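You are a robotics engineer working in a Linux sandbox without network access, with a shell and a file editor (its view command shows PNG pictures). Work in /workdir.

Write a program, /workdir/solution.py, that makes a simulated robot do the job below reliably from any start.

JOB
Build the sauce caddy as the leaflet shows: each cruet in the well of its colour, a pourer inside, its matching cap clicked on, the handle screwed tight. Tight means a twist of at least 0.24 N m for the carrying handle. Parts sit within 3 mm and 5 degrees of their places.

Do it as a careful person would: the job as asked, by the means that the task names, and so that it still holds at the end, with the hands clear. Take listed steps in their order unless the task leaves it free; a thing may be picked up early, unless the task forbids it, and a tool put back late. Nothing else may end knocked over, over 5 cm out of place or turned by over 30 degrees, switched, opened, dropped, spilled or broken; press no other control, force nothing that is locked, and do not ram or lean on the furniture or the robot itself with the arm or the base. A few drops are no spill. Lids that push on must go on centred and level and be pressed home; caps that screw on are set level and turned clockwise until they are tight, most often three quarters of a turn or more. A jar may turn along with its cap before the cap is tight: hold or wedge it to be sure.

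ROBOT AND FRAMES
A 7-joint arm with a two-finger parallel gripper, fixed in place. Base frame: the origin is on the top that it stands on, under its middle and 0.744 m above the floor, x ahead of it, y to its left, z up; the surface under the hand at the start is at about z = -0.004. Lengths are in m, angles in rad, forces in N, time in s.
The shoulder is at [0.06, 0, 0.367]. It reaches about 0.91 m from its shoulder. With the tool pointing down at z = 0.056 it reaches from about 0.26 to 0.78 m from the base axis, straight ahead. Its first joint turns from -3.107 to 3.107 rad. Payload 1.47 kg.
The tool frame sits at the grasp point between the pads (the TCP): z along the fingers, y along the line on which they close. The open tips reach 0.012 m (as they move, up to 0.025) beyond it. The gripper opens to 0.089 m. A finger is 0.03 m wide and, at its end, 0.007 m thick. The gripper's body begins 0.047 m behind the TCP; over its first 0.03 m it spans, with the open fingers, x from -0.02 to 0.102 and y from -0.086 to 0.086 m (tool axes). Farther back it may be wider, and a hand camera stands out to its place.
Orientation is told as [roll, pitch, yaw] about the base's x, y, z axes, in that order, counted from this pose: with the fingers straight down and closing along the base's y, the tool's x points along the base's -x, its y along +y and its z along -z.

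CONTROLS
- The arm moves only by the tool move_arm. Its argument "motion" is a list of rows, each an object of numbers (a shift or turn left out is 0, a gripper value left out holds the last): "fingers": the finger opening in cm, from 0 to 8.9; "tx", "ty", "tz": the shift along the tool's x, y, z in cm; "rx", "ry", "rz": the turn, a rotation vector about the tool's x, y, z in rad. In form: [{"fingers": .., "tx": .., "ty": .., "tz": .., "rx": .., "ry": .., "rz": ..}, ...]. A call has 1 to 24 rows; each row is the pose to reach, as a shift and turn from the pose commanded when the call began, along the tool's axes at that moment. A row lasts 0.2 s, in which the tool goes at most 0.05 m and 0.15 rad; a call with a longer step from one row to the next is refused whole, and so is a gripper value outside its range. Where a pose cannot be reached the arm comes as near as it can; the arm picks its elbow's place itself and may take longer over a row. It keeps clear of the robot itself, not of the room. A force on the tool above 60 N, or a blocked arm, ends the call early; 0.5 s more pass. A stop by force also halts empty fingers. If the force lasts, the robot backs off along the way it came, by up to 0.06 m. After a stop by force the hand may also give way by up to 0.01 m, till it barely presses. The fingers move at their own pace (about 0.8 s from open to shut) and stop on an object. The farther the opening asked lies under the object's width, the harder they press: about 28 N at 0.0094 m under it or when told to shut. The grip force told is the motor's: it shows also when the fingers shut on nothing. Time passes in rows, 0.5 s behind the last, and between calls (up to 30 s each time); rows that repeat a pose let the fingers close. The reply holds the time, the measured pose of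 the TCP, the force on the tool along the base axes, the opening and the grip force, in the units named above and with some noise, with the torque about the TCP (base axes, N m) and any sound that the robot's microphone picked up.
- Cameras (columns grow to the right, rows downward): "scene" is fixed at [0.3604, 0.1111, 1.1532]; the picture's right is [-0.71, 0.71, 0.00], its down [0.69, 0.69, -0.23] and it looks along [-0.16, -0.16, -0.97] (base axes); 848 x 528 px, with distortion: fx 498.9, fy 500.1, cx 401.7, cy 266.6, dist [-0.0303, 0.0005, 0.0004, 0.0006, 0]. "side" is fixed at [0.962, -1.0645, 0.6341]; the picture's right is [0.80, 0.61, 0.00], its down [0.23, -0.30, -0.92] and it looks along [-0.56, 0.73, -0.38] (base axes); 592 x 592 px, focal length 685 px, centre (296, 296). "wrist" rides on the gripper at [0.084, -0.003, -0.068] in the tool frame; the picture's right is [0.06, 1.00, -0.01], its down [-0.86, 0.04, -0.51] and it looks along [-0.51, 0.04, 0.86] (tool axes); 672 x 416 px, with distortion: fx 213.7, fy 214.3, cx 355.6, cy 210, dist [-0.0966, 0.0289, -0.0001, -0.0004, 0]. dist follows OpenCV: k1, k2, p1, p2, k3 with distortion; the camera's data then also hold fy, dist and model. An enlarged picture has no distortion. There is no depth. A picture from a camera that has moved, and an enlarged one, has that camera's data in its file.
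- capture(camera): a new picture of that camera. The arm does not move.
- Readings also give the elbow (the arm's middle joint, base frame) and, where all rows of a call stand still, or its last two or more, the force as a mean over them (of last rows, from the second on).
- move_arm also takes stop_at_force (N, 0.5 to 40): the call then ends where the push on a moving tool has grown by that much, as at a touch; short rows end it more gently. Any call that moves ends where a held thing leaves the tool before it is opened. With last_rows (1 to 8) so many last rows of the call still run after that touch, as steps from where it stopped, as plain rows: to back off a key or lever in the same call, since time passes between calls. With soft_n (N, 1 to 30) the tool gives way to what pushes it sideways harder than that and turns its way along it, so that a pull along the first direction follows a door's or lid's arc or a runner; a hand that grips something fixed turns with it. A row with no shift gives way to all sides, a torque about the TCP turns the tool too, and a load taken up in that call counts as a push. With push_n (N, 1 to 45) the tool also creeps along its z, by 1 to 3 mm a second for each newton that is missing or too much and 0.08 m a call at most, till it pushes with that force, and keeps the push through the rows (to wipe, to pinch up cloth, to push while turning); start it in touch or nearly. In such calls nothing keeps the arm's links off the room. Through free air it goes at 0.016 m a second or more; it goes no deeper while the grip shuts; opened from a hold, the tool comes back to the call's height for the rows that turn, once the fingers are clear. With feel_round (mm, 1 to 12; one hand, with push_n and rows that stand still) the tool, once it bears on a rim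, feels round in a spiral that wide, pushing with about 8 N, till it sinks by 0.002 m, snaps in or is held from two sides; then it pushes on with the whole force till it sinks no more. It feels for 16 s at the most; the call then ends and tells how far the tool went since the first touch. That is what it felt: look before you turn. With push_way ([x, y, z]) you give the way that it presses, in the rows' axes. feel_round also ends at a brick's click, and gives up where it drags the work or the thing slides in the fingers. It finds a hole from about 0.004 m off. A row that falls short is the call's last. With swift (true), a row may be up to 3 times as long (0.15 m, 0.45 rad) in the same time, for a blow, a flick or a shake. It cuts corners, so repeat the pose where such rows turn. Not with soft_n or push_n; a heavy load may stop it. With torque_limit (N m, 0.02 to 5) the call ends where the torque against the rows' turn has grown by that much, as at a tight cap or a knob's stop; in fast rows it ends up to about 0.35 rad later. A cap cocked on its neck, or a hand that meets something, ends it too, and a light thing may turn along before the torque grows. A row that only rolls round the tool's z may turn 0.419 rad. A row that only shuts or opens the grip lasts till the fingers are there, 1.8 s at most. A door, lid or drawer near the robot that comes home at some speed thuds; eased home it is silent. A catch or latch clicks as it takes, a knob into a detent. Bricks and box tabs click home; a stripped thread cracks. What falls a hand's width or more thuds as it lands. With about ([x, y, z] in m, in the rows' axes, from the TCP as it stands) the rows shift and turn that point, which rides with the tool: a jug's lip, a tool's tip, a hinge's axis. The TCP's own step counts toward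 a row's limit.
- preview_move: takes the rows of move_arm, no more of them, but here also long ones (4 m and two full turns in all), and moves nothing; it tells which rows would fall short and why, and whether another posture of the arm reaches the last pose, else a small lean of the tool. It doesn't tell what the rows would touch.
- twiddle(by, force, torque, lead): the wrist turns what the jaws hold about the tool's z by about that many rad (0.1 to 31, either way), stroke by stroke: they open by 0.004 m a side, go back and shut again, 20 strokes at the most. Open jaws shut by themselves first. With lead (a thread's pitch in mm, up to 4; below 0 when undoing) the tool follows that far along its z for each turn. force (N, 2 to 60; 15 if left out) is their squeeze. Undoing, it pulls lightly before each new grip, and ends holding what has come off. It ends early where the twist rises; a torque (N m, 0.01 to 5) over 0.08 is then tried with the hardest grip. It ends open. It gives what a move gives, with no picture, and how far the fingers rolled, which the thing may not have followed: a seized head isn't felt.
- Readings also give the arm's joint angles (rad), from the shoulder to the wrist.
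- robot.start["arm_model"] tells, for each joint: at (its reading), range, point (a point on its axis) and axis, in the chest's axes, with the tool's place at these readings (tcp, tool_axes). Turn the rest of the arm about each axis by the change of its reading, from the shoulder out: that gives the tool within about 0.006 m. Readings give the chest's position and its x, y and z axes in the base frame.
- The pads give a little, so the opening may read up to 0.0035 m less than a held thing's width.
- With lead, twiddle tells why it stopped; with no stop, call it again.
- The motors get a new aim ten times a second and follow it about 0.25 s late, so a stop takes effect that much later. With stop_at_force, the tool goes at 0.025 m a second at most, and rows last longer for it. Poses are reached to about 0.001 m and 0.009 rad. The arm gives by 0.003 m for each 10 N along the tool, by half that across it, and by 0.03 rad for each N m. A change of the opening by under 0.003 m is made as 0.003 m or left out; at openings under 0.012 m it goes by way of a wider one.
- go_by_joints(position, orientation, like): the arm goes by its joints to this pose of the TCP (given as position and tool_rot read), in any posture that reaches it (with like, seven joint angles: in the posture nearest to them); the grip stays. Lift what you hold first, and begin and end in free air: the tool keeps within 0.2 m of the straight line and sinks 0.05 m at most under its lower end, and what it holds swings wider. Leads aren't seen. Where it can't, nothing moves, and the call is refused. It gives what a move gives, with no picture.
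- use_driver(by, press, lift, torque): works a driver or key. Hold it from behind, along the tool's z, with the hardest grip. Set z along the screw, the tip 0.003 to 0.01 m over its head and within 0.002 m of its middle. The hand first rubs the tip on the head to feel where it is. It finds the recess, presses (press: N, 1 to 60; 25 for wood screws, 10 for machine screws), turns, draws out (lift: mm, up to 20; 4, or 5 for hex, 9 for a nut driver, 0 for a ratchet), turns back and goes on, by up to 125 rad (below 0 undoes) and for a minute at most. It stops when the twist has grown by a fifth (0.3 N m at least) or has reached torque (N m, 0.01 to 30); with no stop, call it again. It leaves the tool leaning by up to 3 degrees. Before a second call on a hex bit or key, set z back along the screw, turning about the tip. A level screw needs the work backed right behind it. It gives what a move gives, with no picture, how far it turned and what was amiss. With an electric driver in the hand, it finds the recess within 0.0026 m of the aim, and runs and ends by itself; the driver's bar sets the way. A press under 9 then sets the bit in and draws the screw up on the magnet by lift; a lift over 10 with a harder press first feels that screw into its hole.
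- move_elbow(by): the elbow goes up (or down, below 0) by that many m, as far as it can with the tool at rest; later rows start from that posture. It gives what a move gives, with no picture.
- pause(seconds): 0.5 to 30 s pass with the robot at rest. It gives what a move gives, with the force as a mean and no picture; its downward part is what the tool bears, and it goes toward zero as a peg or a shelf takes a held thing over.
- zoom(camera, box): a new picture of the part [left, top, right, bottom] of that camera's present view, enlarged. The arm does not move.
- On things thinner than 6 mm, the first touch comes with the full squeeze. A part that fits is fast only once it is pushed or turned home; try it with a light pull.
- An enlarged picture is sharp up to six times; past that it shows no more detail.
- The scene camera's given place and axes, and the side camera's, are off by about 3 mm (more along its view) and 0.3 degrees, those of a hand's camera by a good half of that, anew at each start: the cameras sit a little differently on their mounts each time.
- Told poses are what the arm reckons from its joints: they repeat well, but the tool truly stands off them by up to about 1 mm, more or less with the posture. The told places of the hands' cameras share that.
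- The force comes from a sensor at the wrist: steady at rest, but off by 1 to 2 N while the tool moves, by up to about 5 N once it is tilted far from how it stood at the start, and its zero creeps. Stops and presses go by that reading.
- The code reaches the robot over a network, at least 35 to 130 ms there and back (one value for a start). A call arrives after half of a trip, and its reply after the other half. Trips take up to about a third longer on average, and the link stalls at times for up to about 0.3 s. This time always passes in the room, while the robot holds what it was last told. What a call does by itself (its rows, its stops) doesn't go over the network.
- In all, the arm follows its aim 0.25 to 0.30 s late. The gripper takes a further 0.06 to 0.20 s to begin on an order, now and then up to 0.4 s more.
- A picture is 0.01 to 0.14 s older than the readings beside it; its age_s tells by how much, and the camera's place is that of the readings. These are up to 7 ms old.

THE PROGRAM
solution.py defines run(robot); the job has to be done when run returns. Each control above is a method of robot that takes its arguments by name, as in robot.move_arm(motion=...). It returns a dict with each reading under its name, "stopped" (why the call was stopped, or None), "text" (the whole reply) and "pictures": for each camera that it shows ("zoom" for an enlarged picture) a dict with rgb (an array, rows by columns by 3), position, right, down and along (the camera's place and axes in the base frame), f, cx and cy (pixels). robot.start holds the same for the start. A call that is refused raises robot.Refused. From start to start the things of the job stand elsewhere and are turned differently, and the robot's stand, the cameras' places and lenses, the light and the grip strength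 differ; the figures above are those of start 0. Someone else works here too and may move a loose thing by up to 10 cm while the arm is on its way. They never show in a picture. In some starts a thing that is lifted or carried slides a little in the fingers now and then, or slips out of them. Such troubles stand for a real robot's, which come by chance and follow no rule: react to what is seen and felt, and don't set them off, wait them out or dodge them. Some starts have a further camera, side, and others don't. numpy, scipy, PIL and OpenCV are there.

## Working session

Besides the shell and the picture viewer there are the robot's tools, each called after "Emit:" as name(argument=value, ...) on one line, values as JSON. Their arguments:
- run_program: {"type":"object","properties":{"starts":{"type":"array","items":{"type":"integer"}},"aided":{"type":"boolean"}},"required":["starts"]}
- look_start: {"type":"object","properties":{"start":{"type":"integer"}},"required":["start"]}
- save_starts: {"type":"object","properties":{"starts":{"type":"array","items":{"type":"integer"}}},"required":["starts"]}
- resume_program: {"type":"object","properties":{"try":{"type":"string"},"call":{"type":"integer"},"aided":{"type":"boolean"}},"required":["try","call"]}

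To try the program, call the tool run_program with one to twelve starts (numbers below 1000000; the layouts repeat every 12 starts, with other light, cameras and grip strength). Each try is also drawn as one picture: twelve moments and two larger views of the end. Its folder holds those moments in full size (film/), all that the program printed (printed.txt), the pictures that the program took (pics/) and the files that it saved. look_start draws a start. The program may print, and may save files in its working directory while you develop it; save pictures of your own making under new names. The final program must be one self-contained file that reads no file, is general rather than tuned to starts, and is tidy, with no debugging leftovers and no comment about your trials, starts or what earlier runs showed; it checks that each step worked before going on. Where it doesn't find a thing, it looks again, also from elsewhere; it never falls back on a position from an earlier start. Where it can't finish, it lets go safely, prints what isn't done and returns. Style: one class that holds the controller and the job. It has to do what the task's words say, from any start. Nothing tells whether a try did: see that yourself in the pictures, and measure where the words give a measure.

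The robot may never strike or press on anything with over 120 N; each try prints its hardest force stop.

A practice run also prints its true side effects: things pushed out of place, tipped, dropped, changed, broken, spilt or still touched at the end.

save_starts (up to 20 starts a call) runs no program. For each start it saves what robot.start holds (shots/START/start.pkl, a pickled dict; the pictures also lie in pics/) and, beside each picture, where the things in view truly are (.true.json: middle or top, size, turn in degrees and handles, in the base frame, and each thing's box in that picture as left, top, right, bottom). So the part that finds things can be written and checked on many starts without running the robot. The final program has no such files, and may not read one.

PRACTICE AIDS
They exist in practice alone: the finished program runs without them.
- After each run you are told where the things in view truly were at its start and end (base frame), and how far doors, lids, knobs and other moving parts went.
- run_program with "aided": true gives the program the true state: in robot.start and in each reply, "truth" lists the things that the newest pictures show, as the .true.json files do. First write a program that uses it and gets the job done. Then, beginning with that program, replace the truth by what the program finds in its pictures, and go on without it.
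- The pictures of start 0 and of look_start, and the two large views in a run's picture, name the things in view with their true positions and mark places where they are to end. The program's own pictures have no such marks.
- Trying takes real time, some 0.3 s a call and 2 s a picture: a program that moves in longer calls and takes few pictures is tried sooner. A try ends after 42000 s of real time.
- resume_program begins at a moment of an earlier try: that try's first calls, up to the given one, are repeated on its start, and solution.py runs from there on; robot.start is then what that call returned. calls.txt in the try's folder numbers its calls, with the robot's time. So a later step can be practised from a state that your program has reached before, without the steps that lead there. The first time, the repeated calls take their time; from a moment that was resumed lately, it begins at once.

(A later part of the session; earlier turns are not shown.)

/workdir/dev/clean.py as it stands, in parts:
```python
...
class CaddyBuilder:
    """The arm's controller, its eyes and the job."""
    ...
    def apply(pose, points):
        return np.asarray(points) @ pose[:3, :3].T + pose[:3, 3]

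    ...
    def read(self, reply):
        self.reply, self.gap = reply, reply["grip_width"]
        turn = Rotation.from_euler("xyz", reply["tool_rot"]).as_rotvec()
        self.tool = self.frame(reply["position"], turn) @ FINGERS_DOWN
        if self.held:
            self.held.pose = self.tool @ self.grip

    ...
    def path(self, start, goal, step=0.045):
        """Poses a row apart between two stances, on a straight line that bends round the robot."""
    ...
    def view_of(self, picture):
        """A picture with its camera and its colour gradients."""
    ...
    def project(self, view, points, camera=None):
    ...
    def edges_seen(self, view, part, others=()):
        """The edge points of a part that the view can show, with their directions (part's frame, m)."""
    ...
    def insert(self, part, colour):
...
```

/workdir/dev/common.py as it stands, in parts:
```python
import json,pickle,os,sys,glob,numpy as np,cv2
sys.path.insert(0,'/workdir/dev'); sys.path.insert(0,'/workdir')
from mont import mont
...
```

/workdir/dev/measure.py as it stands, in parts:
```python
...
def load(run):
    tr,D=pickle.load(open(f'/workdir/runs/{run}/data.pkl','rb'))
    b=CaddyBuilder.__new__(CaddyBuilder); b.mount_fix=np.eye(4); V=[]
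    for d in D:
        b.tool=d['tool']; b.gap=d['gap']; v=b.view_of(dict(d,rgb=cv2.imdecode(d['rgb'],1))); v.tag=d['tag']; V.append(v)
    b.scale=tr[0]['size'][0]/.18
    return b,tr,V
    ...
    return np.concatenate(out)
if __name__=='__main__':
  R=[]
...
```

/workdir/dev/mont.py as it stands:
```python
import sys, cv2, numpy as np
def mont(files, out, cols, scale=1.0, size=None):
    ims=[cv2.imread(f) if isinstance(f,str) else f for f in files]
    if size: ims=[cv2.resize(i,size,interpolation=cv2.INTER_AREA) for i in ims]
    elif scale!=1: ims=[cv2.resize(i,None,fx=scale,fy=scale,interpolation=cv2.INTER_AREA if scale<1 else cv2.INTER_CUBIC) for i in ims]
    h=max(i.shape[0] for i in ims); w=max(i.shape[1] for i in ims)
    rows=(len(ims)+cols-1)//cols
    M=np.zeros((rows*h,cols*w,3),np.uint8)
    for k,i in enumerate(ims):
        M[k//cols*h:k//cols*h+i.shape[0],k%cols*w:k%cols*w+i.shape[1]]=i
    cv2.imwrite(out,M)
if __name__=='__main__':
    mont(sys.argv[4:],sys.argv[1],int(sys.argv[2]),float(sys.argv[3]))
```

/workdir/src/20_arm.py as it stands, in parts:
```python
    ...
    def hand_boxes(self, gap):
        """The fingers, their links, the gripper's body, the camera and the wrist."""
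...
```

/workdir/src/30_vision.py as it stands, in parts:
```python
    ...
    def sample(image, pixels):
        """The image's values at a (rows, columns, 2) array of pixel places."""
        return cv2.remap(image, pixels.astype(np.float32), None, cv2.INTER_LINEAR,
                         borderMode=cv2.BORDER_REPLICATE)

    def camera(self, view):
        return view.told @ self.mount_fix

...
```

Emit:
run_program(starts=[0,3,10,2])

```text
start 0: the program ran to its end; ended at 258 s after 188 calls; force stops 0; side effects: caddy guard is still touched; picture: runs/009_start0/film.png
truly, at the start (base frame, m): round caddy base middle [0.284, 0.102, 0.036], turned -37.0 degrees; steel sleeve middle [0.2, -0.094, 0.01], turned 53.0 degrees; five-ring guard middle [0.554, -0.08, 0.005], turned -34.0 degrees; white cruet middle [0.433, 0.156, 0.037], turned -173.0 degrees; pourer middle [0.457, -0.282, 0.012], turned 0.0 degrees; black cruet middle [0.194, 0.233, 0.037], turned 27.0 degrees; pourer middle [0.339, -0.179, 0.012], turned 40.0 degrees; yellow cruet middle [0.366, -0.124, 0.037], turned -26.0 degrees; pourer middle [0.144, 0.356, 0.012], turned -15.0 degrees; red cruet middle [0.186, 0.404, 0.037], turned 67.0 degrees; pourer middle [0.238, 0.312, 0.012], turned -26.0 degrees; green cruet middle [0.077, 0.302, 0.037], turned 16.0 degrees; pourer middle [0.207, -0.292, 0.012], turned 141.0 degrees; carrying handle middle [0.407, -0.05, 0.014], turned 32.0 degrees; white cruet cap middle [0.416, -0.19, 0.014], turned -23.0 degrees; black cruet cap middle [0.077, 0.4, 0.014], turned -94.0 degrees
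truly, at the end (base frame, m): round caddy base middle [0.284, 0.102, 0.036], turned -37.0 degrees; steel sleeve middle [0.284, 0.101, 0.03], turned 26.0 degrees; five-ring guard middle [0.555, -0.078, 0.105], turned -33.0 degrees; white cruet middle [0.323, 0.152, 0.057], turned -106.0 degrees; pourer middle [0.457, -0.282, 0.012], turned 0.0 degrees; black cruet middle [0.249, 0.152, 0.057], turned -72.0 degrees; pourer middle [0.339, -0.179, 0.012], turned 40.0 degrees; yellow cruet middle [0.224, 0.085, 0.057], turned -71.0 degrees; pourer middle [0.144, 0.356, 0.012], turned -15.0 degrees; red cruet middle [0.283, 0.038, 0.057], turned 0.0 degrees; pourer middle [0.238, 0.312, 0.012], turned -26.0 degrees; green cruet middle [0.344, 0.081, 0.057], turned -20.0 degrees; pourer middle [0.207, -0.292, 0.012], turned 141.0 degrees; carrying handle middle [0.407, -0.05, 0.014], turned 32.0 degrees; white cruet cap middle [0.416, -0.19, 0.014], turned -23.0 degrees; black cruet cap middle [0.077, 0.4, 0.014], turned -94.0 degrees
~~^^^^^^^^^^
  File "solution.py", line 979, in install
    self.insert(part, colour)
    ~~~~~~~~~~~^^^^^^^^^^^^^^
  File "solution.py", line 1018, in g
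    try: r=fn(s,*a,**k)
           ~~^^^^^^^^^^
  File "solution.py", line 895, in insert
    raise RuntimeError("no room")
RuntimeError: no room

start 3: the program ran to its end; ended at 268 s after 202 calls; force stops 0; side effects: caddy guard is still touched; picture: runs/009_start3/film.png
truly, at the start (base frame, m): round caddy base middle [0.279, -0.288, 0.039], turned -84.0 degrees; steel sleeve middle [0.37, -0.455, 0.013], turned 180.0 degrees; five-ring guard middle [0.325, -0.575, 0.008], turned -18.0 degrees; white cruet middle [0.277, 0.015, 0.04], turned -112.0 degrees; pourer middle [0.097, -0.485, 0.015], turned -22.0 degrees; black cruet middle [0.223, -0.105, 0.04], turned -93.0 degrees; pourer middle [0.149, -0.682, 0.015], turned 55.0 degrees; yellow cruet middle [0.397, -0.189, 0.04], turned -25.0 degrees; pourer middle [0.144, -0.377, 0.015], turned -78.0 degrees; red cruet middle [0.153, -0.166, 0.04], turned 153.0 degrees; pourer middle [0.299, -0.069, 0.015], turned -109.0 degrees; green cruet middle [0.443, -0.07, 0.04], turned 15.0 degrees; pourer middle [0.116, -0.255, 0.015], turned 156.0 degrees; carrying handle middle [0.405, -0.358, 0.016], turned -114.0 degrees; white cruet cap middle [0.297, 0.123, 0.017], turned 179.0 degrees; black cruet cap middle [0.141, -0.564, 0.017], turned 141.0 degrees
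truly, at the end (base frame, m): round caddy base middle [0.279, -0.288, 0.039], turned -84.0 degrees; steel sleeve middle [0.28, -0.288, 0.033], turned -172.0 degrees; five-ring guard middle [0.326, -0.575, 0.108], turned -18.0 degrees; white cruet middle [0.341, -0.282, 0.059], turned -24.0 degrees; pourer middle [0.097, -0.485, 0.015], turned -22.0 degrees; black cruet middle [0.293, -0.228, 0.059], turned -129.0 degrees; pourer middle [0.149, -0.682, 0.015], turned 55.0 degrees; yellow cruet middle [0.225, -0.257, 0.059], turned 16.0 degrees; pourer middle [0.144, -0.377, 0.015], turned -78.0 degrees; red cruet middle [0.233, -0.33, 0.059], turned 65.0 degrees; pourer middle [0.299, -0.069, 0.015], turned -109.0 degrees; green cruet middle [0.305, -0.345, 0.059], turned -158.0 degrees; pourer middle [0.116, -0.255, 0.015], turned 156.0 degrees; carrying handle middle [0.405, -0.358, 0.016], turned -114.0 degrees; white cruet cap middle [0.297, 0.123, 0.017], turned 179.0 degrees; black cruet cap middle [0.141, -0.564, 0.017], turned 141.0 degrees
~~^^^^^^^^^^
  File "solution.py", line 979, in install
    self.insert(part, colour)
    ~~~~~~~~~~~^^^^^^^^^^^^^^
  File "solution.py", line 1018, in g
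    try: r=fn(s,*a,**k)
           ~~^^^^^^^^^^
  File "solution.py", line 895, in insert
    raise RuntimeError("no room")
RuntimeError: no room

start 10: the program ran to its end; ended at 322 s after 221 calls; force stops 0; side effects: caddy handle is still touched; picture: runs/009_start10/film.png
truly, at the start (base frame, m): round caddy base middle [0.33, -0.128, 0.031], turned -9.0 degrees; steel sleeve middle [0.174, -0.241, 0.008], turned -11.0 degrees; five-ring guard middle [0.368, -0.403, 0.004], turned -99.0 degrees; white cruet middle [0.439, 0.134, 0.032], turned -22.0 degrees; pourer middle [0.175, -0.415, 0.01], turned 64.0 degrees; black cruet middle [0.33, 0.005, 0.032], turned -115.0 degrees; pourer middle [0.252, -0.006, 0.01], turned -55.0 degrees; yellow cruet middle [0.164, 0.113, 0.032], turned -11.0 degrees; pourer middle [0.283, -0.271, 0.01], turned 163.0 degrees; red cruet middle [0.403, 0.28, 0.032], turned -15.0 degrees; pourer middle [0.229, -0.433, 0.01], turned 14.0 degrees; green cruet middle [0.304, 0.069, 0.032], turned -84.0 degrees; pourer middle [0.146, -0.164, 0.01], turned -103.0 degrees; carrying handle middle [0.196, -0.32, 0.011], turned 41.0 degrees; white cruet cap middle [0.405, -0.021, 0.012], turned 91.0 degrees; black cruet cap middle [0.107, -0.349, 0.012], turned -118.0 degrees
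truly, at the end (base frame, m): round caddy base middle [0.33, -0.128, 0.031], turned -9.0 degrees; steel sleeve middle [0.33, -0.128, 0.025], turned 44.0 degrees; five-ring guard middle [0.335, -0.127, 0.045], turned -81.0 degrees; white cruet middle [0.339, -0.075, 0.049], turned -108.0 degrees; pourer middle [0.175, -0.415, 0.01], turned 64.0 degrees; black cruet middle [0.281, -0.103, 0.049], turned -46.0 degrees; pourer middle [0.252, -0.006, 0.01], turned -55.0 degrees; yellow cruet middle [0.292, -0.167, 0.049], turned -179.0 degrees; pourer middle [0.283, -0.271, 0.01], turned 163.0 degrees; red cruet middle [0.355, -0.177, 0.049], turned -43.0 degrees; pourer middle [0.229, -0.433, 0.01], turned 14.0 degrees; green cruet middle [0.384, -0.12, 0.049], turned 171.0 degrees; pourer middle [0.146, -0.164, 0.01], turned -103.0 degrees; carrying handle middle [0.251, -0.273, 0.081], turned 36.0 degrees; white cruet cap middle [0.405, -0.021, 0.012], turned 91.0 degrees; black cruet cap middle [0.107, -0.349, 0.012], turned -118.0 degrees
~^^
  File "solution.py", line 989, in build
    self.install(kind, colour)
    ~~~~~~~~~~~~^^^^^^^^^^^^^^
  File "solution.py", line 1018, in g
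    try: r=fn(s,*a,**k)
           ~~^^^^^^^^^^
  File "solution.py", line 973, in install
    raise RuntimeError("unsure grip")
RuntimeError: unsure grip

start 2: the program ran to its end; ended at 291 s after 204 calls; force stops 0; side effects: caddy handle is still touched; picture: runs/009_start2/film.png
truly, at the start (base frame, m): round caddy base middle [0.311, -0.114, 0.036], turned -99.0 degrees; steel sleeve middle [0.435, -0.227, 0.012], turned -29.0 degrees; five-ring guard middle [0.472, -0.394, 0.007], turned -62.0 degrees; white cruet middle [0.328, 0.039, 0.037], turned -116.0 degrees; pourer middle [0.135, -0.48, 0.013], turned -58.0 degrees; black cruet middle [0.399, 0.235, 0.037], turned 7.0 degrees; pourer middle [0.349, 0.101, 0.013], turned -21.0 degrees; yellow cruet middle [0.425, 0.03, 0.037], turned 143.0 degrees; pourer middle [0.236, -0.453, 0.013], turned 144.0 degrees; red cruet middle [0.417, 0.094, 0.037], turned -34.0 degrees; pourer middle [0.195, -0.26, 0.013], turned -170.0 degrees; green cruet middle [0.227, 0.01, 0.037], turned -36.0 degrees; pourer middle [0.25, 0.196, 0.013], turned 74.0 degrees; carrying handle middle [0.25, -0.396, 0.015], turned -30.0 degrees; white cruet cap middle [0.008, -0.341, 0.015], turned -89.0 degrees; black cruet cap middle [0.111, -0.247, 0.015], turned 134.0 degrees
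truly, at the end (base frame, m): round caddy base middle [0.312, -0.114, 0.036], turned -99.0 degrees; steel sleeve middle [0.312, -0.114, 0.03], turned 19.0 degrees; five-ring guard middle [0.318, -0.115, 0.05], turned -100.0 degrees; white cruet middle [0.368, -0.122, 0.054], turned 14.0 degrees; pourer middle [0.135, -0.48, 0.013], turned -58.0 degrees; black cruet middle [0.338, -0.063, 0.054], turned -59.0 degrees; yellow cruet middle [0.272, -0.073, 0.054], turned -43.0 degrees; pourer middle [0.236, -0.453, 0.013], turned 144.0 degrees; red cruet middle [0.261, -0.14, 0.054], turned -144.0 degrees; pourer middle [0.195, -0.26, 0.013], turned -170.0 degrees; green cruet middle [0.322, -0.171, 0.054], turned -62.0 degrees; pourer middle [0.25, 0.196, 0.013], turned 74.0 degrees; carrying handle middle [0.28, -0.414, 0.109], turned -25.0 degrees; white cruet cap middle [0.008, -0.341, 0.015], turned -89.0 degrees; black cruet cap middle [0.111, -0.247, 0.015], turned 134.0 degrees; yellow cruet cap middle [0.434, -0.12, 0.015], turned -22.0 degrees
^^^^
  File "solution.py", line 977, in install
    self.stand_up(part)
    ~~~~~~~~~~~~~^^^^^^
  File "solution.py", line 1018, in g
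    try: r=fn(s,*a,**k)
           ~~^^^^^^^^^^
  File "solution.py", line 953, in stand_up
    raise RuntimeError("no room to stand")
RuntimeError: no room to stand
```

```bash
cd /workdir && grep -n "" runs/009_start0/log.txt | sed -n '1,8p;55,128p' | cut -c1-200; tail -n 22 runs/009_start0/log.txt | cut -c1-200
```

```text
1:   0.0 #1 . m24  P[0.328, -0.03, 0.35, 0.261, 0.002] g88.9 F [0.3, 0.0, 0.0] Mz 0.00 q3 -0.0  joints allow a turn about the tool's z of: [1.222, -4.712]
2:   5.5 #2 . m3  P[0.33, -0.0, 0.351, 0.001, -0.002] g88.9 F [0.2, -0.2, 0.1] Mz 0.00 q3 -0.0  joints allow a turn about the tool's z of: [1.571, -4.538]
3:   6.7 #3 . go_by_joints {'position': [0.33, 0.0, 0.35], 'orientation': [0.0, 0.0, 3.141592653589793], 'like': [0.0, -0.3, 0.0, 2.4, 0.0, 1.1, 0.0]} P[0.33, -0.0, 0.35, 0.002, -0.002] g88.9 F [0.2, 
4:   7.5 #3 > measure_base
5:   7.5 #3  > find_base [0.33, -0.0003, 0.3497]
6:   7.5 #4   . m1  P[0.33, -0.0, 0.35, -0.006, 0.005] g88.9 F [0.0, -0.1, 0.3] Mz 0.00 q3 0.0  joints allow a turn about the tool's z of: [1.222, -4.538]
7:   8.3 #6  < find_base base/@[280.9, 99.5, -1.3]
8:   8.3 #7  . m13  P[0.281, 0.1, 0.324, -1.195, 0.0] g88.9 F [0.1, -0.4, 0.4] Mz 0.00 q3 -0.1  joints allow a turn about the tool's z of: [2.967, -3.142]
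55:  53.4 #31  . m24  P[0.425, 0.165, 0.35, 1.445, -0.005] g88.9 F [0.1, -0.1, 0.1] Mz -0.01 q3 0.1  joints allow a turn about the tool's z of: [1.745, -4.538]
56:  59.0 #32  . m1  P[0.424, 0.165, 0.35, 1.566, 0.004] g88.9 F [0.0, 0.1, 0.0] Mz 0.00 q3 0.2  joints allow a turn about the tool's z of: [1.571, -4.712]
57:  59.8 #35  . m5  P[0.286, 0.331, 0.35, 1.566, -0.002] g88.9 F [0.1, 0.1, 0.4] Mz 0.00 q3 0.4  joints allow a turn about the tool's z of: [1.92, -4.712]
58:  62.5 #38  . m24  P[0.283, 0.332, 0.351, -1.441, 0.0] g88.9 F [0.0, 0.0, -0.1] Mz 0.00 q3 0.1  joints allow a turn about the tool's z of: [4.887, -1.571]
59:  69.0 #39  . m1  P[0.284, 0.331, 0.349, -1.571, 0.0] g88.9 F [-0.1, -0.2, 0.2] Mz -0.01 q3 0.1  joints allow a turn about the tool's z of: [5.061, -1.571]
60:  69.8 #41   sightings sleeve 0.70[199, -93] 0.43[32, 305] 0.40[240, 311] 0.39[466, 120] 0.38[427, 166] 0.38[349, -149] 0.36[430, 202]
61:  69.8 #41   sightings cruet 0.71[433, 156] 0.70[365, -124] 0.68[186, 404] 0.63[193, 234] 0.62[76, 302]
62:  69.8 #41   sightings guard 0.88[550, -85] 0.42[547, 16] 0.42[276, 104] 0.41[452, -57] 0.33[286, 90] 0.31[277, 112]
63:  69.8 #41   sightings handle 0.63[406, -49]t87
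64:  69.8 #41   sightings pourer 0.70[238, 312] 0.66[144, 356] 0.59[204, -294] 0.57[337, -179] 0.56[456, -282] 0.30[495, 424] 0.26[350, -124] 0.26[539, 335]
65:  69.8 #41   sightings cap 0.86[284, -102] 0.85[174, -143] 0.79[414, -190] 0.78[76, 400] 0.75[463, -161] 0.40[169, 418] 0.36[742, 327]
66:  69.8 #41  < sort_out []
67:  69.8 #41 > install sleeve None
68:  69.8 #41  > pick sleeve/None@[198.6, -93.1, -4.0]
69:  69.8 #42   < best_pose P[0.201, -0.091, 0.032, -1.329, -0.2]
70:  69.8 #43   . m15  P[0.214, -0.077, 0.35, -1.216, -0.201] g37.6 F [0.0, -0.1, -0.1] Mz 0.00 q3 -0.2  joints allow a turn about the tool's z of: [1.222, -4.014]
71: 103.7 #44   . m5  P[0.216, -0.076, 0.13, -1.213, -0.201] g37.6 F [0.0, 0.3, 0.3] Mz 0.01 q3 -0.6  joints allow a turn about the tool's z of: [3.491, -1.745]
72: 105.3 #45   fit view22 sleeve  0.92 shown 1.00 d [0.7, -0.6, 0.0] rot [0.0, 0.0, 0.0]
73: 105.3 #46   . m4  P[0.207, -0.088, 0.064, -1.298, -0.197] g37.6 F [-0.2, 0.1, 0.3] Mz 0.01 q3 -0.9  joints allow a turn about the tool's z of: [3.142, -1.396]
74: 107.3 #47   fit view23 sleeve  0.86 shown 1.00 d [0.0, -0.2, 0.0] rot [0.0, 0.0, 0.0]
75: 107.3 #48   . m4  P[0.202, -0.092, 0.032, -1.335, -0.197] g37.6 F [-0.3, 0.1, 0.1] Mz 0.01 q3 -1.1  joints allow a turn about the tool's z of: [1.745, -1.396]
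76: 108.8 #49   . m1  P[0.202, -0.092, 0.032, -1.334, -0.202] g19.1 F [-0.2, 0.0, 0.3] Mz 0.01 q3 -1.1  mean force: [-0.14, 0.04, 0.37] | joints allow a turn about the tool's z of: [1.745, -1.396]
77: 110.0 #50   . m4  P[0.216, -0.078, 0.13, -1.223, -0.201] g19.1 F [0.0, 0.0, -0.4] Mz 0.00 q3 -0.8  joints allow a turn about the tool's z of: [3.665, -2.793]
78: 111.7 #51    fit view24 sleeve held 0.93 shown 0.57 d [1.0, 0.5, 0.5] rot [0.023, -0.02, 0.0]
79: 111.7 #51   < check_grip True
80: 111.7 #51  < pick True
81: 111.7 #51  > insert sleeve/None@[214.4, -79.3, 94.6] None
82: 111.7 #52   < best_pose P[0.287, 0.103, 0.052, 0.15, -0.232]
83: 111.7 #53   . move_elbow {'by': 0.2} P[0.216, -0.078, 0.13, -1.222, -0.202] g19.1 F [0.0, 0.0, -0.2] Mz 0.00 q3 -0.6  out of reach, approached as far as the arm can: row 1
84: 113.2 #54   . m1  P[0.216, -0.078, 0.16, -1.22, -0.201] g19.1 F [0.2, -0.1, -0.2] Mz -0.01 q3 -0.6  joints allow a turn about the tool's z of: [3.84, -2.793]
85: 114.0 #55   . m5  P[0.288, 0.103, 0.159, 0.151, -0.241] g19.1 F [-0.1, -0.2, 0.0] Mz 0.00 q3 -0.3  joints allow a turn about the tool's z of: [2.967, -4.014]
86: 115.6 #56    fit view25 base  0.78 shown 0.98 d [0.1, -0.3, 0.0] rot [0.0, 0.0, -0.001]
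87: 115.6 #56   < check_base True
88: 115.6 #57    fit view26 sleeve held 0.92 shown 0.57 d [-0.2, 0.3, 0.7] rot [-0.002, 0.005, -0.0]
89: 115.6 #57   < check_grip True
90: 115.6 #58   . m1  P[0.286, 0.101, 0.15, 0.147, -0.221] g19.1 F [0.0, 0.0, -0.3] Mz 0.01 q3 -0.3  joints allow a turn about the tool's z of: [2.967, -4.014]
91: 116.8 #59   . m2  P[0.288, 0.102, 0.114, 0.149, -0.227] g19.1 F [-0.1, -0.3, -0.4] Mz 0.00 q3 -0.3  joints allow a turn about the tool's z of: [2.967, -3.142]
92: 117.8 #60   . m23 {'stop_at_force': 5} P[0.288, 0.103, 0.052, 0.15, -0.225] g19.1 F [0.2, -0.3, 0.3] Mz 0.00 q3 -0.2 STOP stopped in row 23: the force on the tool changed by as much as was asked; 
93: 123.1 #60   SHORT sleeve 0.0002 [0.2 -0.3 0.3]
94: 123.1 #61   . m1  P[0.287, 0.102, 0.051, 0.149, -0.225] g31.2 F [-0.1, -0.4, 0.3] Mz 0.00 q3 -0.2  mean force: [0.03, -0.29, 0.25] | joints allow a turn about the tool's z of: [3.84, -4.014]
95: 124.3 #62   . m4  P[0.286, 0.102, 0.112, 0.148, -0.224] g31.2 F [-0.3, 0.0, -0.1] Mz 0.01 q3 -0.3  joints allow a turn about the tool's z of: [2.967, -3.142]
96: 125.7 #63   fit view27 sleeve  0.88 shown 0.85 d [-0.0, 0.1, -0.5] rot [-0.002, 0.012, -0.0]
97: 125.7 #63 > install cruet green
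98: 125.7 #63  > pick cruet/green@[76.3, 302.4, -4.0]
99: 125.7 #64   < best_pose P[0.076, 0.302, 0.049, 1.5, 0.0]
100: 125.7 #65   . m1  P[0.287, 0.103, 0.149, 0.151, -0.225] g63.1 F [-0.2, 0.2, 0.2] Mz 0.01 q3 -0.3  joints allow a turn about the tool's z of: [2.967, -4.014]
101: 127.4 #66   . m7  P[0.077, 0.301, 0.151, 1.495, -0.003] g63.1 F [-0.1, -0.4, 0.1] Mz 0.01 q3 0.5  joints allow a turn about the tool's z of: [1.92, -4.712]
102: 130.2 #67   fit view28 cruet  0.75 shown 1.00 d [0.1, -0.8, -0.0] rot [0.0, 0.0, 0.0]
103: 130.2 #68   . m2  P[0.077, 0.301, 0.113, 1.494, 0.002] g63.1 F [-0.1, -0.2, 0.1] Mz 0.01 q3 0.5  joints allow a turn about the tool's z of: [1.571, -4.538]
104: 131.3 #69   fit view29 cruet  0.81 shown 1.00 d [0.0, 0.0, -0.0] rot [0.0, 0.0, 0.0]
105: 131.3 #70   . m7  P[0.075, 0.302, 0.049, 1.508, -0.004] g63.1 F [-0.3, -0.2, 0.1] Mz 0.01 q3 0.2  joints allow a turn about the tool's z of: [2.269, -5.585]
106: 134.3 #71   . m1  P[0.075, 0.302, 0.049, 1.508, -0.004] g44.9 F [-0.3, -0.1, 0.3] Mz 0.02 q3 0.2  mean force: [-0.24, -0.1, 0.3] | joints allow a turn about the tool's z of: [2.269, -5.585]
107: 135.8 #72   . m4  P[0.075, 0.302, 0.15, 1.508, -0.004] g44.9 F [0.0, -0.1, -1.3] Mz 0.00 q3 0.6  joints allow a turn about the tool's z of: [1.92, -4.538]
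108: 137.2 #73    fit view30 cruet held 0.75 shown 0.84 d [0.3, 0.3, 0.2] rot [0.001, -0.012, -0.0]
109: 137.2 #73   < check_grip True
110: 137.2 #73  < pick True
111: 137.2 #73  > insert cruet/green@[76.6, 301.9, 96.4] green
112: 137.2 #74   < best_pose P[0.342, 0.08, 0.07, 0.901, -0.016]
113: 137.2 #75   . m1  P[0.075, 0.302, 0.176, 1.508, -0.004] g44.9 F [-0.3, 0.0, -1.3] Mz 0.01 q3 0.6  joints allow a turn about the tool's z of: [1.92, -4.712]
114: 139.1 #76   . m9  P[0.342, 0.08, 0.177, 0.904, -0.012] g44.9 F [-0.4, -0.1, -1.2] Mz 0.00 q3 -0.0  joints allow a turn about the tool's z of: [2.618, -4.712]
115: 141.5 #77    fit view31 base  0.69 shown 0.63 d [0.0, 0.4, 0.0] rot [-0.0, 0.0, 0.0]
116: 141.5 #77   < check_base True
117: 141.5 #78    fit view32 cruet held 0.36 shown 0.88 d [-2.0, 1.5, 2.3] rot [0.038, 0.046, 0.0]
118: 141.5 #78   < check_grip False
119: 141.5 #79   . m1  P[0.342, 0.08, 0.168, 0.902, -0.021] g44.9 F [-0.3, -0.1, -1.0] Mz 0.00 q3 -0.0  joints allow a turn about the tool's z of: [2.618, -4.712]
120: 142.8 #80   . m5  P[0.342, 0.081, 0.082, 0.895, -0.014] g44.9 F [-0.6, -0.3, -1.1] Mz 0.00 q3 -0.0  joints allow a turn about the tool's z of: [2.967, -4.887]
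121: 144.4 #81   . m6 {'stop_at_force': 5} P[0.343, 0.08, 0.069, 0.904, -0.014] g44.9 F [-0.6, -0.1, 0.3] Mz 0.00 q3 -0.0 STOP stopped in row 6: the force on the tool changed by as much as was asked; 
122: 146.4 #81   SHORT cruet -0.0006 [-0.6 -0.1 0.3]
123: 146.4 #82   . m1  P[0.342, 0.081, 0.069, 0.907, -0.014] g57.2 F [-0.1, -0.2, 0.1] Mz 0.01 q3 -0.0  mean force: [-0.21, -0.26, 0.05] | joints allow a turn about the tool's z of: [2.967, -4.887]
124: 147.6 #83   . m4  P[0.342, 0.081, 0.129, 0.906, -0.014] g57.2 F [-0.1, -0.1, -0.1] Mz 0.00 q3 -0.0  joints allow a turn about the tool's z of: [2.269, -4.014]
125: 149.0 #84   fit view33 cruet  0.74 shown 0.86 d [-0.6, 0.7, -1.2] rot [0.005, 0.005, -0.0]
126: 149.0 #84 > install cruet red
127: 149.0 #84  > pick cruet/red@[186.0, 404.2, -4.0]
128: 149.0 #85   < best_pose P[0.186, 0.404, 0.049, 1.5, 0.0]
 244.2 #176   . m6 {'stop_at_force': 5} P[0.326, 0.15, 0.072, 1.039, -0.241] g44.9 F [0.2, -0.5, -0.1] Mz -0.02 q3 -0.3 STOP stopped in row 6: the force on the tool changed by as much as was asked; th
 246.1 #176   SHORT cruet -0.0 [0.2 -0.5 -0.1]
 246.1 #177   . m1  P[0.326, 0.15, 0.072, 1.039, -0.241] g57.2 F [0.0, -0.4, 0.0] Mz -0.01 q3 -0.3  mean force: [0.11, -0.36, -0.06] | joints allow a turn about the tool's z of: [2.967, -3.665]
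 247.1 #178   . m4  P[0.326, 0.15, 0.133, 1.045, -0.241] g57.2 F [0.2, 0.0, 0.4] Mz -0.01 q3 -0.4  joints allow a turn about the tool's z of: [2.269, -3.665]
 248.5 #179   fit view60 cruet  0.83 shown 0.80 d [-0.1, 1.3, -0.2] rot [0.011, 0.016, -0.0]
 248.5 #179 > install guard None
 248.5 #179  > pick guard/None@[550.2, -85.0, -4.0]
 248.5 #180   < best_pose P[0.55, -0.085, 0.028, -0.0, 0.0]
 248.5 #181   . m8  P[0.552, -0.085, 0.132, -0.001, -0.007] g42.0 F [0.0, -0.2, 0.2] Mz -0.01 q3 -0.5  joints allow a turn about the tool's z of: [3.665, -3.665]
 251.1 #182   fit view61 guard  0.93 shown 0.95 d [0.7, 0.2, -0.0] rot [0.0, -0.0, -0.0]
 251.1 #183   . m5  P[0.551, -0.085, 0.052, -0.001, 0.007] g42.0 F [0.1, -0.3, 0.0] Mz 0.00 q3 -0.4  joints allow a turn about the tool's z of: [3.84, -3.84]
 252.8 #184   fit view62 guard  0.91 shown 0.81 d [-0.1, 0.3, -0.0] rot [0.0, 0.0, 0.0]
 252.8 #185   . m3  P[0.55, -0.084, 0.027, 0.0, -0.003] g42.0 F [-0.5, 0.1, -0.2] Mz 0.00 q3 -0.3  joints allow a turn about the tool's z of: [3.84, -3.84]
 254.3 #186   . m1  P[0.55, -0.084, 0.028, 0.001, -0.002] g22.0 F [0.0, -0.4, -0.1] Mz -0.01 q3 -0.3  mean force: [-0.15, -0.33, 0.06] | joints allow a turn about the tool's z of: [3.84, -3.84]
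 256.0 #187   . m4  P[0.551, -0.083, 0.128, 0.001, -0.002] g22.0 F [0.0, -0.3, -1.7] Mz 0.00 q3 -0.5  joints allow a turn about the tool's z of: [3.84, -3.665]
 257.4 #188    fit view63 guard held 0.84 shown 0.79 d [0.2, -0.1, 0.0] rot [0.003, 0.004, 0.013]
 257.4 #188   < check_grip True
 257.4 #188  < pick True
 257.4 #188  > insert guard/None@[551.3, -83.6, 96.4] None
 257.4 #188   < best_pose None
 257.4 #188 CRASH Traceback (most recent call last): |   File "solution.py", line 1069, in run |     try: _run(_Robot(robot)) |          ~~~~^^^^^^^^^^^^^^^ |   File "solution.py", line 994, in run | 
 257.4 #188 END real 419 cpu 81
```

```bash
cd /workdir && sed -n '/install guard/,$p' runs/009_start10/log.txt | cut -c1-190;  sed -n '/install handle/,$p' runs/009_start2/log.txt | cut -c1-190; grep -h "held" runs/009_*/log.txt | awk '{print $5,$7,$9,$11,$12,$13,$15,$16,$17}' | sort | awk 'NR%3==0'
```

```text
 292.8 #191 > install guard None
 292.8 #191  > pick guard/None@[364.2, -401.4, -4.5]
 292.8 #192   < best_pose P[0.364, -0.401, 0.027, 1.5, 0.0]
 292.8 #193   . m18  P[0.363, -0.402, 0.126, 1.498, 0.007] g38.9 F [0.0, -0.5, 0.0] Mz 0.01 q3 -0.2  joints allow a turn about the tool's z of: [2.269, -5.236]
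 297.2 #194   fit view70 guard  0.92 shown 0.99 d [-1.2, -0.9, -0.0] rot [-0.0, 0.0, 0.001]
 297.2 #195   . m4  P[0.364, -0.402, 0.05, 1.497, 0.0] g38.9 F [-0.1, -0.4, 0.0] Mz 0.01 q3 -0.2  joints allow a turn about the tool's z of: [2.269, -5.236]
 298.8 #196   fit view71 guard  0.89 shown 0.82 d [-0.1, 0.1, -0.0] rot [-0.0, 0.0, -0.001]
 298.8 #197   . m3  P[0.363, -0.402, 0.026, 1.495, 0.0] g38.9 F [0.0, -0.5, 0.2] Mz 0.00 q3 -0.1  joints allow a turn about the tool's z of: [2.269, -5.236]
 300.1 #198   . m1  P[0.363, -0.402, 0.026, 1.495, 0.0] g20.5 F [-0.3, -0.4, 0.2] Mz 0.01 q3 -0.1  mean force: [-0.11, -0.44, 0.22] | joints allow a turn about the tool's z of: [2.269, -5.23
 301.2 #199   . m4  P[0.363, -0.402, 0.127, 1.495, 0.0] g20.5 F [-0.1, -0.4, -1.0] Mz 0.01 q3 -0.2  joints allow a turn about the tool's z of: [2.269, -5.236]
 302.7 #200    fit view72 guard held 0.82 shown 0.76 d [0.0, -0.1, -0.6] rot [0.001, 0.002, -0.0]
 302.7 #200   < check_grip True
 302.7 #200  < pick True
 302.7 #200  > insert guard/None@[362.8, -402.5, 95.5] None
 302.7 #201   < best_pose P[0.331, -0.128, 0.069, 1.659, -0.001]
 302.7 #202   . m1  P[0.362, -0.403, 0.14, 1.496, -0.005] g20.5 F [0.0, -0.8, -0.6] Mz 0.00 q3 -0.2  joints allow a turn about the tool's z of: [2.269, -5.236]
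 303.8 #203   . m7  P[0.332, -0.127, 0.14, 1.662, 0.004] g20.5 F [-0.1, -0.4, -0.8] Mz 0.03 q3 -0.1  joints allow a turn about the tool's z of: [1.396, -5.585]
 305.8 #204    fit view73 base  0.58 shown 0.44 d [-0.4, 0.3, 0.0] rot [-0.0, -0.0, -0.002]
 305.8 #204   < check_base True
 305.8 #205    fit view74 guard held 0.80 shown 0.76 d [-0.3, 0.3, 0.3] rot [0.002, -0.0, 0.0]
 305.8 #205   < check_grip True
 305.8 #206   . m1  P[0.33, -0.128, 0.131, 1.66, -0.002] g20.5 F [-0.2, -0.4, -0.4] Mz 0.01 q3 -0.1  joints allow a turn about the tool's z of: [1.396, -4.887]
 306.7 #207   . m2  P[0.33, -0.129, 0.099, 1.657, 0.002] g20.5 F [-0.1, -0.3, -0.8] Mz 0.01 q3 -0.1  joints allow a turn about the tool's z of: [1.396, -4.712]
 307.8 #208   . m12 {'stop_at_force': 5} P[0.33, -0.128, 0.067, 1.667, 0.002] g20.5 F [-1.2, -0.1, 0.4] Mz 0.01 q3 -0.0 STOP stopped in row 12: the force on the tool changed by as much as wa
 311.0 #208   SHORT guard -0.0015 [-1.2 -0.1 0.4]
 311.0 #209   . m1  P[0.33, -0.128, 0.067, 1.667, 0.002] g32.1 F [-0.2, -0.5, 0.2] Mz 0.01 q3 -0.0  mean force: [-0.38, -0.32, 0.34] | joints allow a turn about the tool's z of: [2.269, -5.5
 312.2 #210   . m4  P[0.331, -0.128, 0.128, 1.668, 0.002] g32.1 F [0.0, -0.4, 0.1] Mz 0.01 q3 -0.1  joints allow a turn about the tool's z of: [1.396, -4.887]
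 313.5 #211   fit view75 guard  0.87 shown 0.60 d [-0.1, 0.1, -1.5] rot [0.004, 0.001, -0.014]
 313.5 #211 > install handle None
 313.5 #211  > pick handle/None@[228.5, -291.4, 8.6] ax[-0.75, -0.66, 0.04]
 313.5 #212   < best_pose P[0.186, -0.329, 0.026, 1.21, 0.8]
 313.5 #213   . m7  P[0.24, -0.282, 0.127, 1.407, 0.803] g48.9 F [0.2, -0.1, -0.2] Mz 0.04 q3 -0.1  joints allow a turn about the tool's z of: [0.349, -5.76]
 315.7 #214   . m1  P[0.241, -0.28, 0.095, 1.417, 0.8] g48.9 F [0.1, -1.0, -0.2] Mz -0.03 q3 -0.1  joints allow a turn about the tool's z of: [0.349, -5.934]
 316.4 #215   fit view76 handle  0.66 shown 1.00 d [-1.0, -0.3, -0.0] rot [0.0, -0.0, -0.003]
 316.4 #216   . m2  P[0.225, -0.294, 0.078, 1.357, 0.798] g48.9 F [0.0, -0.2, 0.3] Mz 0.04 q3 -0.1  joints allow a turn about the tool's z of: [0.175, -5.934]
 317.5 #217   fit view77 handle  0.65 shown 1.00 d [0.1, -0.6, -0.0] rot [-0.0, 0.0, 0.001]
 317.5 #218   . m8  P[0.185, -0.329, 0.026, 1.209, 0.799] g48.9 F [0.1, -0.3, 0.1] Mz 0.03 q3 -0.2  joints allow a turn about the tool's z of: [1.92, -5.934]
 319.8 #219   . m1  P[0.185, -0.329, 0.027, 1.21, 0.799] g32.1 F [-0.2, -0.4, 0.7] Mz 0.04 q3 -0.2  mean force: [-0.02, -0.32, 0.45] | joints allow a turn about the tool's z of: [1.92, -5.93
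 320.9 #220   . m4  P[0.239, -0.282, 0.097, 1.414, 0.799] g32.1 F [0.2, -0.5, -0.3] Mz 0.03 q3 -0.1  joints allow a turn about the tool's z of: [0.349, -5.934]
 322.3 #221    fit view78 handle held 0.46 shown 0.91 d [-0.0, -0.3, -4.4] rot [-0.051, 0.055, -0.003]
 322.3 #221   < check_grip False
 322.3 #221  < pick False
 322.3 #221 CRASH Traceback (most recent call last): |   File "solution.py", line 1069, in run |     try: _run(_Robot(robot)) |          ~~~~^^^^^^^^^^^^^^^ |   File "solution.py", line 994,
 322.3 #221 END real 563 cpu 185
 279.6 #194 > install handle None
 279.6 #194  > pick handle/None@[289.5, -417.0, 12.0] ax[-0.86, 0.5, 0.04]
 279.6 #195   < best_pose P[0.229, -0.382, 0.029, -0.625, -0.35]
 279.6 #196   . move_elbow {'by': 0.2} P[0.312, -0.114, 0.133, -0.51, -0.002] g32.6 F [-0.1, -0.2, 0.5] Mz 0.00 q3 -2.9  out of reach, approached as far as the arm can: row 1
 281.4 #197   . m7  P[0.261, -0.399, 0.133, -0.577, -0.347] g50.3 F [-0.1, 0.3, 0.4] Mz 0.01 q3 -2.6  joints allow a turn about the tool's z of: [3.316, -3.142]
 284.2 #198   fit view64 handle  0.73 shown 1.00 d [-1.3, -1.3, 0.0] rot [0.0, 0.0, -0.002]
 284.2 #199   . m3  P[0.244, -0.393, 0.084, -0.606, -0.347] g50.3 F [0.3, 0.0, 0.6] Mz 0.01 q3 -2.7  joints allow a turn about the tool's z of: [3.316, -3.316]
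 286.4 #200   fit view65 handle  0.70 shown 1.00 d [0.2, 0.1, 0.0] rot [0.0, 0.0, 0.0]
 286.4 #201   . m6  P[0.228, -0.383, 0.03, -0.624, -0.356] g50.3 F [0.3, 0.0, 0.3] Mz 0.00 q3 -2.7  joints allow a turn about the tool's z of: [3.316, -3.316]
 288.4 #202   . m1  P[0.228, -0.383, 0.03, -0.624, -0.356] g33.3 F [0.2, 0.0, 0.2] Mz 0.01 q3 -2.7  mean force: [0.15, 0.13, 0.33] | joints allow a turn about the tool's z of: [3.316, -3.316
 289.7 #203   . m4  P[0.257, -0.401, 0.124, -0.58, -0.358] g33.3 F [0.4, 0.3, -0.3] Mz 0.03 q3 -2.5  joints allow a turn about the tool's z of: [3.316, -3.316]
 291.2 #204    fit view66 handle held 0.59 shown 0.94 d [0.7, 0.2, 0.4] rot [0.003, -0.005, 0.003]
 291.2 #204   < check_grip True
 291.2 #204  < pick True
 291.2 #204  > stand_up handle/None@[318.2, -436.3, 105.8] ax[-0.86, 0.5, 0.04]
 291.2 #204   < best_pose None
 291.2 #204 CRASH Traceback (most recent call last): |   File "solution.py", line 1069, in run |     try: _run(_Robot(robot)) |          ~~~~^^^^^^^^^^^^^^^ |   File "solution.py", line 994,
 291.2 #204 END real 463 cpu 82
cruet 0.56 0.83 [0.4, -0.3, -0.1] [-0.018, -0.016, -0.0]
cruet 0.59 0.91 [0.4, 0.0, -0.1] [-0.0, 0.0, 0.0]
cruet 0.63 0.83 [0.4, 0.4, 0.5] [0.005, 0.001, -0.0]
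cruet 0.64 0.84 [0.8, 0.6, 0.2] [0.014, -0.024, 0.0]
cruet 0.67 0.84 [-0.2, -0.0, 0.4] [0.003, -0.002, -0.0]
cruet 0.68 0.84 [0.0, 0.1, 0.4] [-0.001, -0.006, 0.0]
cruet 0.69 0.90 [0.1, 0.3, 0.1] [0.002, -0.004, 0.0]
cruet 0.71 0.83 [-0.4, -0.1, 0.4] [0.001, -0.001, 0.0]
cruet 0.72 0.90 [-0.0, -0.1, 0.1] [-0.006, 0.001, -0.0]
cruet 0.74 0.85 [0.7, 0.0, 0.2] [0.002, -0.006, 0.0]
cruet 0.76 0.84 [0.4, -0.3, 0.5] [-0.013, 0.002, -0.0]
cruet 0.78 0.82 [0.2, -0.5, -0.1] [-0.007, 0.003, 0.0]
cruet 0.81 0.83 [0.4, 0.2, 0.2] [0.01, -0.007, 0.0]
guard 0.79 0.79 [0.1, -0.4, -0.4] [-0.0, -0.003, -0.002]
guard 0.84 0.79 [0.2, -0.1, 0.0] [0.003, 0.004, 0.013]
handle 0.59 0.94 [0.7, 0.2, 0.4] [0.003, -0.005, 0.003]
sleeve 0.78 0.59 [0.2, -0.5, -0.0] [-0.03, -0.018, 0.0]
sleeve 0.86 0.59 [0.0, 0.1, -0.3] [0.001, 0.0, -0.0]
```

```bash
cd /workdir && cat > dev/v.py <<'E'
import sys,os; os.environ['OMP_NUM_THREADS']='1'; sys.path.insert(0,'/workdir/dev')
from common import *
exec(open('/workdir/dev/clean.py').read())
np.set_printoptions(precision=3,suppress=True,linewidth=200)
_C={}
def views(run):
    if run not in _C: _C[run]=pickle.load(open(glob.glob(f'/workdir/runs/{run.replace("_","_start")}/views.pkl')[0],'rb'))
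    return _C[run]
def state(run,n):
    d=views(run)[n]; b=CaddyBuilder.__new__(CaddyBuilder); b.tool=d['tool']; b.gap=d['gap']; b.mount_fix=d['fix']; b.scale=d['scale']; b.table=d['table']; b.held=None
    b.parts=[]
    for k,c,P,h,seat in d['parts']:
        b.parts.append(SimpleNamespace(kind=k,colour=c,pose=P,seat=seat))
        if h: b.held=b.parts[-1]; b.grip=np.linalg.inv(b.tool)@P
    b.base=b.parts[0] if b.parts else None; b.log=lambda *a:None
    v=b.view_of(dict(d,rgb=cv2.imdecode(d['rgb'],1))); v.fits=d['fits']; v.n=n
    return b,v
def overlay(b,v,parts,z=1.5,others=()):
    im=cv2.resize(v.rgb[:,:,::-1].astype(np.uint8),None,fx=z,fy=z,interpolation=cv2.INTER_CUBIC)
    for p in parts:
        P,W,_=b.edges_seen(v,p,others)
        for u in (b.project(v,b.apply(p.pose,P))+.5)*z-.5: cv2.circle(im,(int(u[0]*16),int(u[1]*16)),10,(255,0,255),-1,cv2.LINE_AA,4)
    return im
def grid(ims,cols,out='/tmp/v.png'):
    while len(ims)%cols: ims.append(ims[0]*0)
    cv2.imwrite(out,np.vstack([np.hstack(ims[i:i+cols]) for i in range(0,len(ims),cols)]))
if __name__=='__main__':
    ims=[]; A=[(a.split(':')[0],n) for a in sys.argv[1:] for n in a.split(':')[1].split(',')]
    z=1.4 if len(A)==1 else 1 if len(A)<5 else .7
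    for run,n in A:
        b,v=state(run,int(n.rstrip('r')))
        im=overlay(b,v,[] if n[-1]=='r' else [SimpleNamespace(kind=f[0],pose=f[2]) for f in v.fits],z)
        cv2.putText(im,f'{run}:{n} '+' '.join('%.2f'%f[3] for f in v.fits),(5,18),0,.55,(0,255,255),2); ims.append(im)
    grid(ims,1 if len(A)==1 else 2 if len(A)<5 else 3)
E
python3 dev/v.py 009_0:30,32 009_10:78,75; grep -h "fit view" runs/009_*/log.txt | awk '{s=($6=="held")?$7:$6; if (s<0.58) print}' | cut -c1-140
```

```text
 141.5 #78    fit view32 cruet held 0.36 shown 0.88 d [-2.0, 1.5, 2.3] rot [0.038, 0.046, 0.0]
 155.6 #90   fit view35 cruet  0.09 shown 1.00 d [-4.4, -0.6, 0.0] rot [0.0, 0.0, 0.0]
 189.3 #93    fit view42 cruet held 0.57 shown 0.83 d [0.1, -0.0, -0.0] rot [-0.002, -0.009, 0.0]
 262.8 #164    fit view62 cruet held 0.56 shown 0.83 d [0.4, -0.3, -0.1] rot [-0.018, -0.016, -0.0]
 282.2 #180    fit view66 cruet held 0.55 shown 0.84 d [0.1, 0.2, -0.2] rot [0.01, 0.001, 0.0]
 322.3 #221    fit view78 handle held 0.46 shown 0.91 d [-0.0, -0.3, -4.4] rot [-0.051, 0.055, -0.003]
 270.1 #187    fit view61 base  0.55 shown 0.45 d [-0.0, -0.4, -0.0] rot [0.0, -0.0, -0.0]
 214.4 #145   fit view47 cruet  0.57 shown 1.00 d [0.1, -0.2, -0.0] rot [0.0, 0.0, 0.0]
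```

View /tmp/v.png

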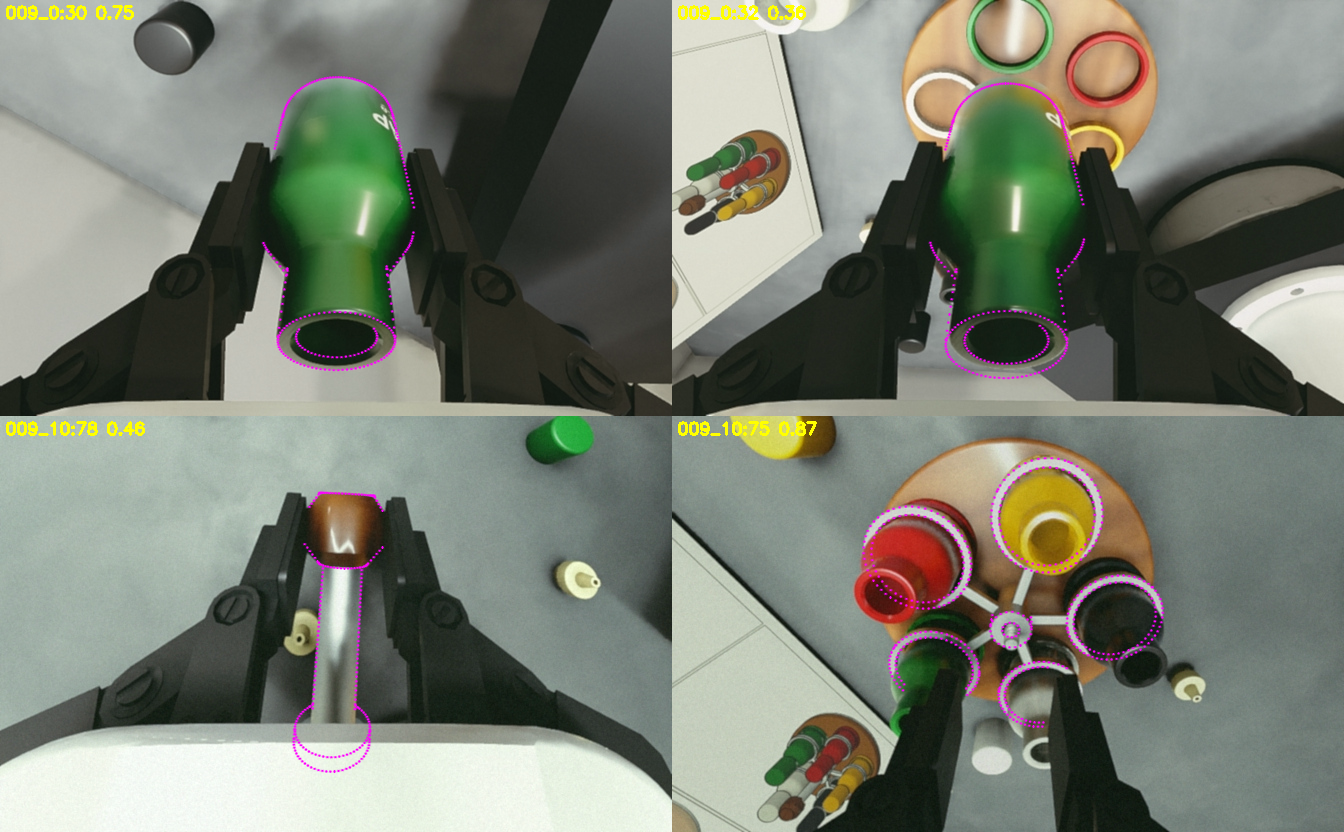

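```bash
cd /workdir && python3 - <<'E'
import sys; sys.path.insert(0,'dev')
from v import *
ims=[]
for run,n in (('009_10',78),('009_0',63),('009_0',30),('009_0',0)):
    b,v=state(run,n)
    ys=np.arange(-.09,.09,.0003); zs=np.arange(.03,-.07,-.0003)
    P=np.dstack([np.full((len(zs),len(ys)),.012),*np.meshgrid(ys,zs)])
    im=b.sample(v.rgb,b.project(v,b.apply(v.tool,P))); im=(255*(im/255)**.5)[:,:,::-1].astype(np.uint8).copy()
    for lo,hi in b.hand_boxes(v.gap): cv2.rectangle(im,(int((lo[1]+.09)/.0003),int((.03-lo[2])/.0003)),(int((hi[1]+.09)/.0003),int((.03-hi[2])/.0003)),(0,0,255))
    ims.append(im)
    C=np.linalg.inv(v.tool)@b.camera(v)
    if n in(78,30):
        r=C[:3,:3]@np.r_[0,({78:308,30:401}[n]-v.centre[1])/v.focal[1],1]; print(C[:3,3],[C[:3,3]+r*(x-C[0,3])/r[0] for x in (.03,.0375,.05)])
grid(ims,2)
E
sed -n '/fit view35/,+8p' runs/009_start0/log.txt | cut -c1-150; grep -c preview runs/009_*/log.txt; grep -h "preview" runs/009_*/log.txt | cut -c1-170| head; grep -o "STOP.*" runs/009_start0/log.txt | head -1
```

```text
[ 0.084 -0.001 -0.066] [array([ 0.03 ,  0.004, -0.048]), array([ 0.037,  0.003, -0.051]), array([ 0.05 ,  0.002, -0.055])]
[ 0.085 -0.003 -0.068] [array([ 0.03 , -0.   , -0.049]), array([ 0.037, -0.001, -0.052]), array([ 0.05 , -0.001, -0.056])]
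 155.6 #90   fit view35 cruet  0.09 shown 1.00 d [-4.4, -0.6, 0.0] rot [0.0, 0.0, 0.0]
 155.6 #90   > search cruet/red@[185.7, 404.1, -4.0]
 155.6 #91    . m4  P[0.184, 0.404, 0.26, 1.505, 0.005] g88.9 F [0.0, -0.2, 0.0] Mz 0.00 q3 0.5  joints allow a turn about the tool's z of: [1.571, -4
 157.1 #92    sightings cruet 0.64[192, 343]
 157.1 #92  < pick False
 157.1 #92  > pick cruet/red@[191.9, 343.1, -4.0]
 157.1 #93   < best_pose P[0.192, 0.343, 0.049, 1.95, 0.0]
 157.1 #94   . m4  P[0.193, 0.344, 0.26, 1.945, -0.003] g62.7 F [0.2, -0.2, 0.0] Mz 0.01 q3 0.5  joints allow a turn about the tool's z of: [1.396, -5
 160.2 #95   . m3  P[0.192, 0.344, 0.15, 1.947, -0.0] g62.7 F [-0.4, -0.5, -0.1] Mz 0.01 q3 0.5  joints allow a turn about the tool's z of: [1.047, -5
runs/009_start0/log.txt:0
runs/009_start10/log.txt:2
runs/009_start2/log.txt:3
runs/009_start3/log.txt:14
 249.8 #148    preview (row 18: the arm would meet the robot's body; short by 0.006 m and 2.845 rad; another posture of the arm reaches the last pose)
 249.8 #149    preview (row 16: joint 4, 7 at its end (1 is at the shoulder); short by 0.005 m and 2.601 rad; another posture of the arm reaches the last
 188.6 #116    preview (row 17: joint 4, 7 at its end (1 is at the shoulder); short by 0.006 m and 2.182 rad; another posture of the arm reaches the last
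 227.2 #149    preview (row 20: the arm would meet the robot's body; short by 0.001 m and 1.955 rad; another posture of the arm reaches the last pose)
 227.2 #150    preview (row 16: the arm would meet the robot's body; short by 0.002 m and 1.868 rad; another posture of the arm reaches the last pose)
 205.4 #134    preview (row 5: the arm would meet the robot's body; short by 0.012 m and 0.017 rad; another posture of the arm reaches the last pose)
 205.4 #135    preview (row 11: the arm would meet the robot's body; short by 0.006 m and 0.052 rad; another posture of the arm reaches the last pose)
 205.4 #136    preview (row 7: the arm would meet the robot's body; short by 0.008 m and 0.035 rad; another posture of the arm reaches the last pose)
 205.4 #137    preview (row 6: the arm would meet the robot's body; short by 0.022 m and 0.105 rad; another posture of the arm reaches the last pose)
 205.4 #138    preview (row 13: the arm would meet the robot's body; short by 0.014 m and 0.122 rad; another posture of the arm reaches the last pose)
STOP stopped in row 23: the force on the tool changed by as much as was asked; the commanded pose now lies on the row's line, as far along as the tool got joints allow a turn about the tool's z of: [3.84, -4.014] | stopped in row 23: the force on the tool changed by as much as was asked; the commanded pose now lies on the row's line, as far along as the tool got
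```

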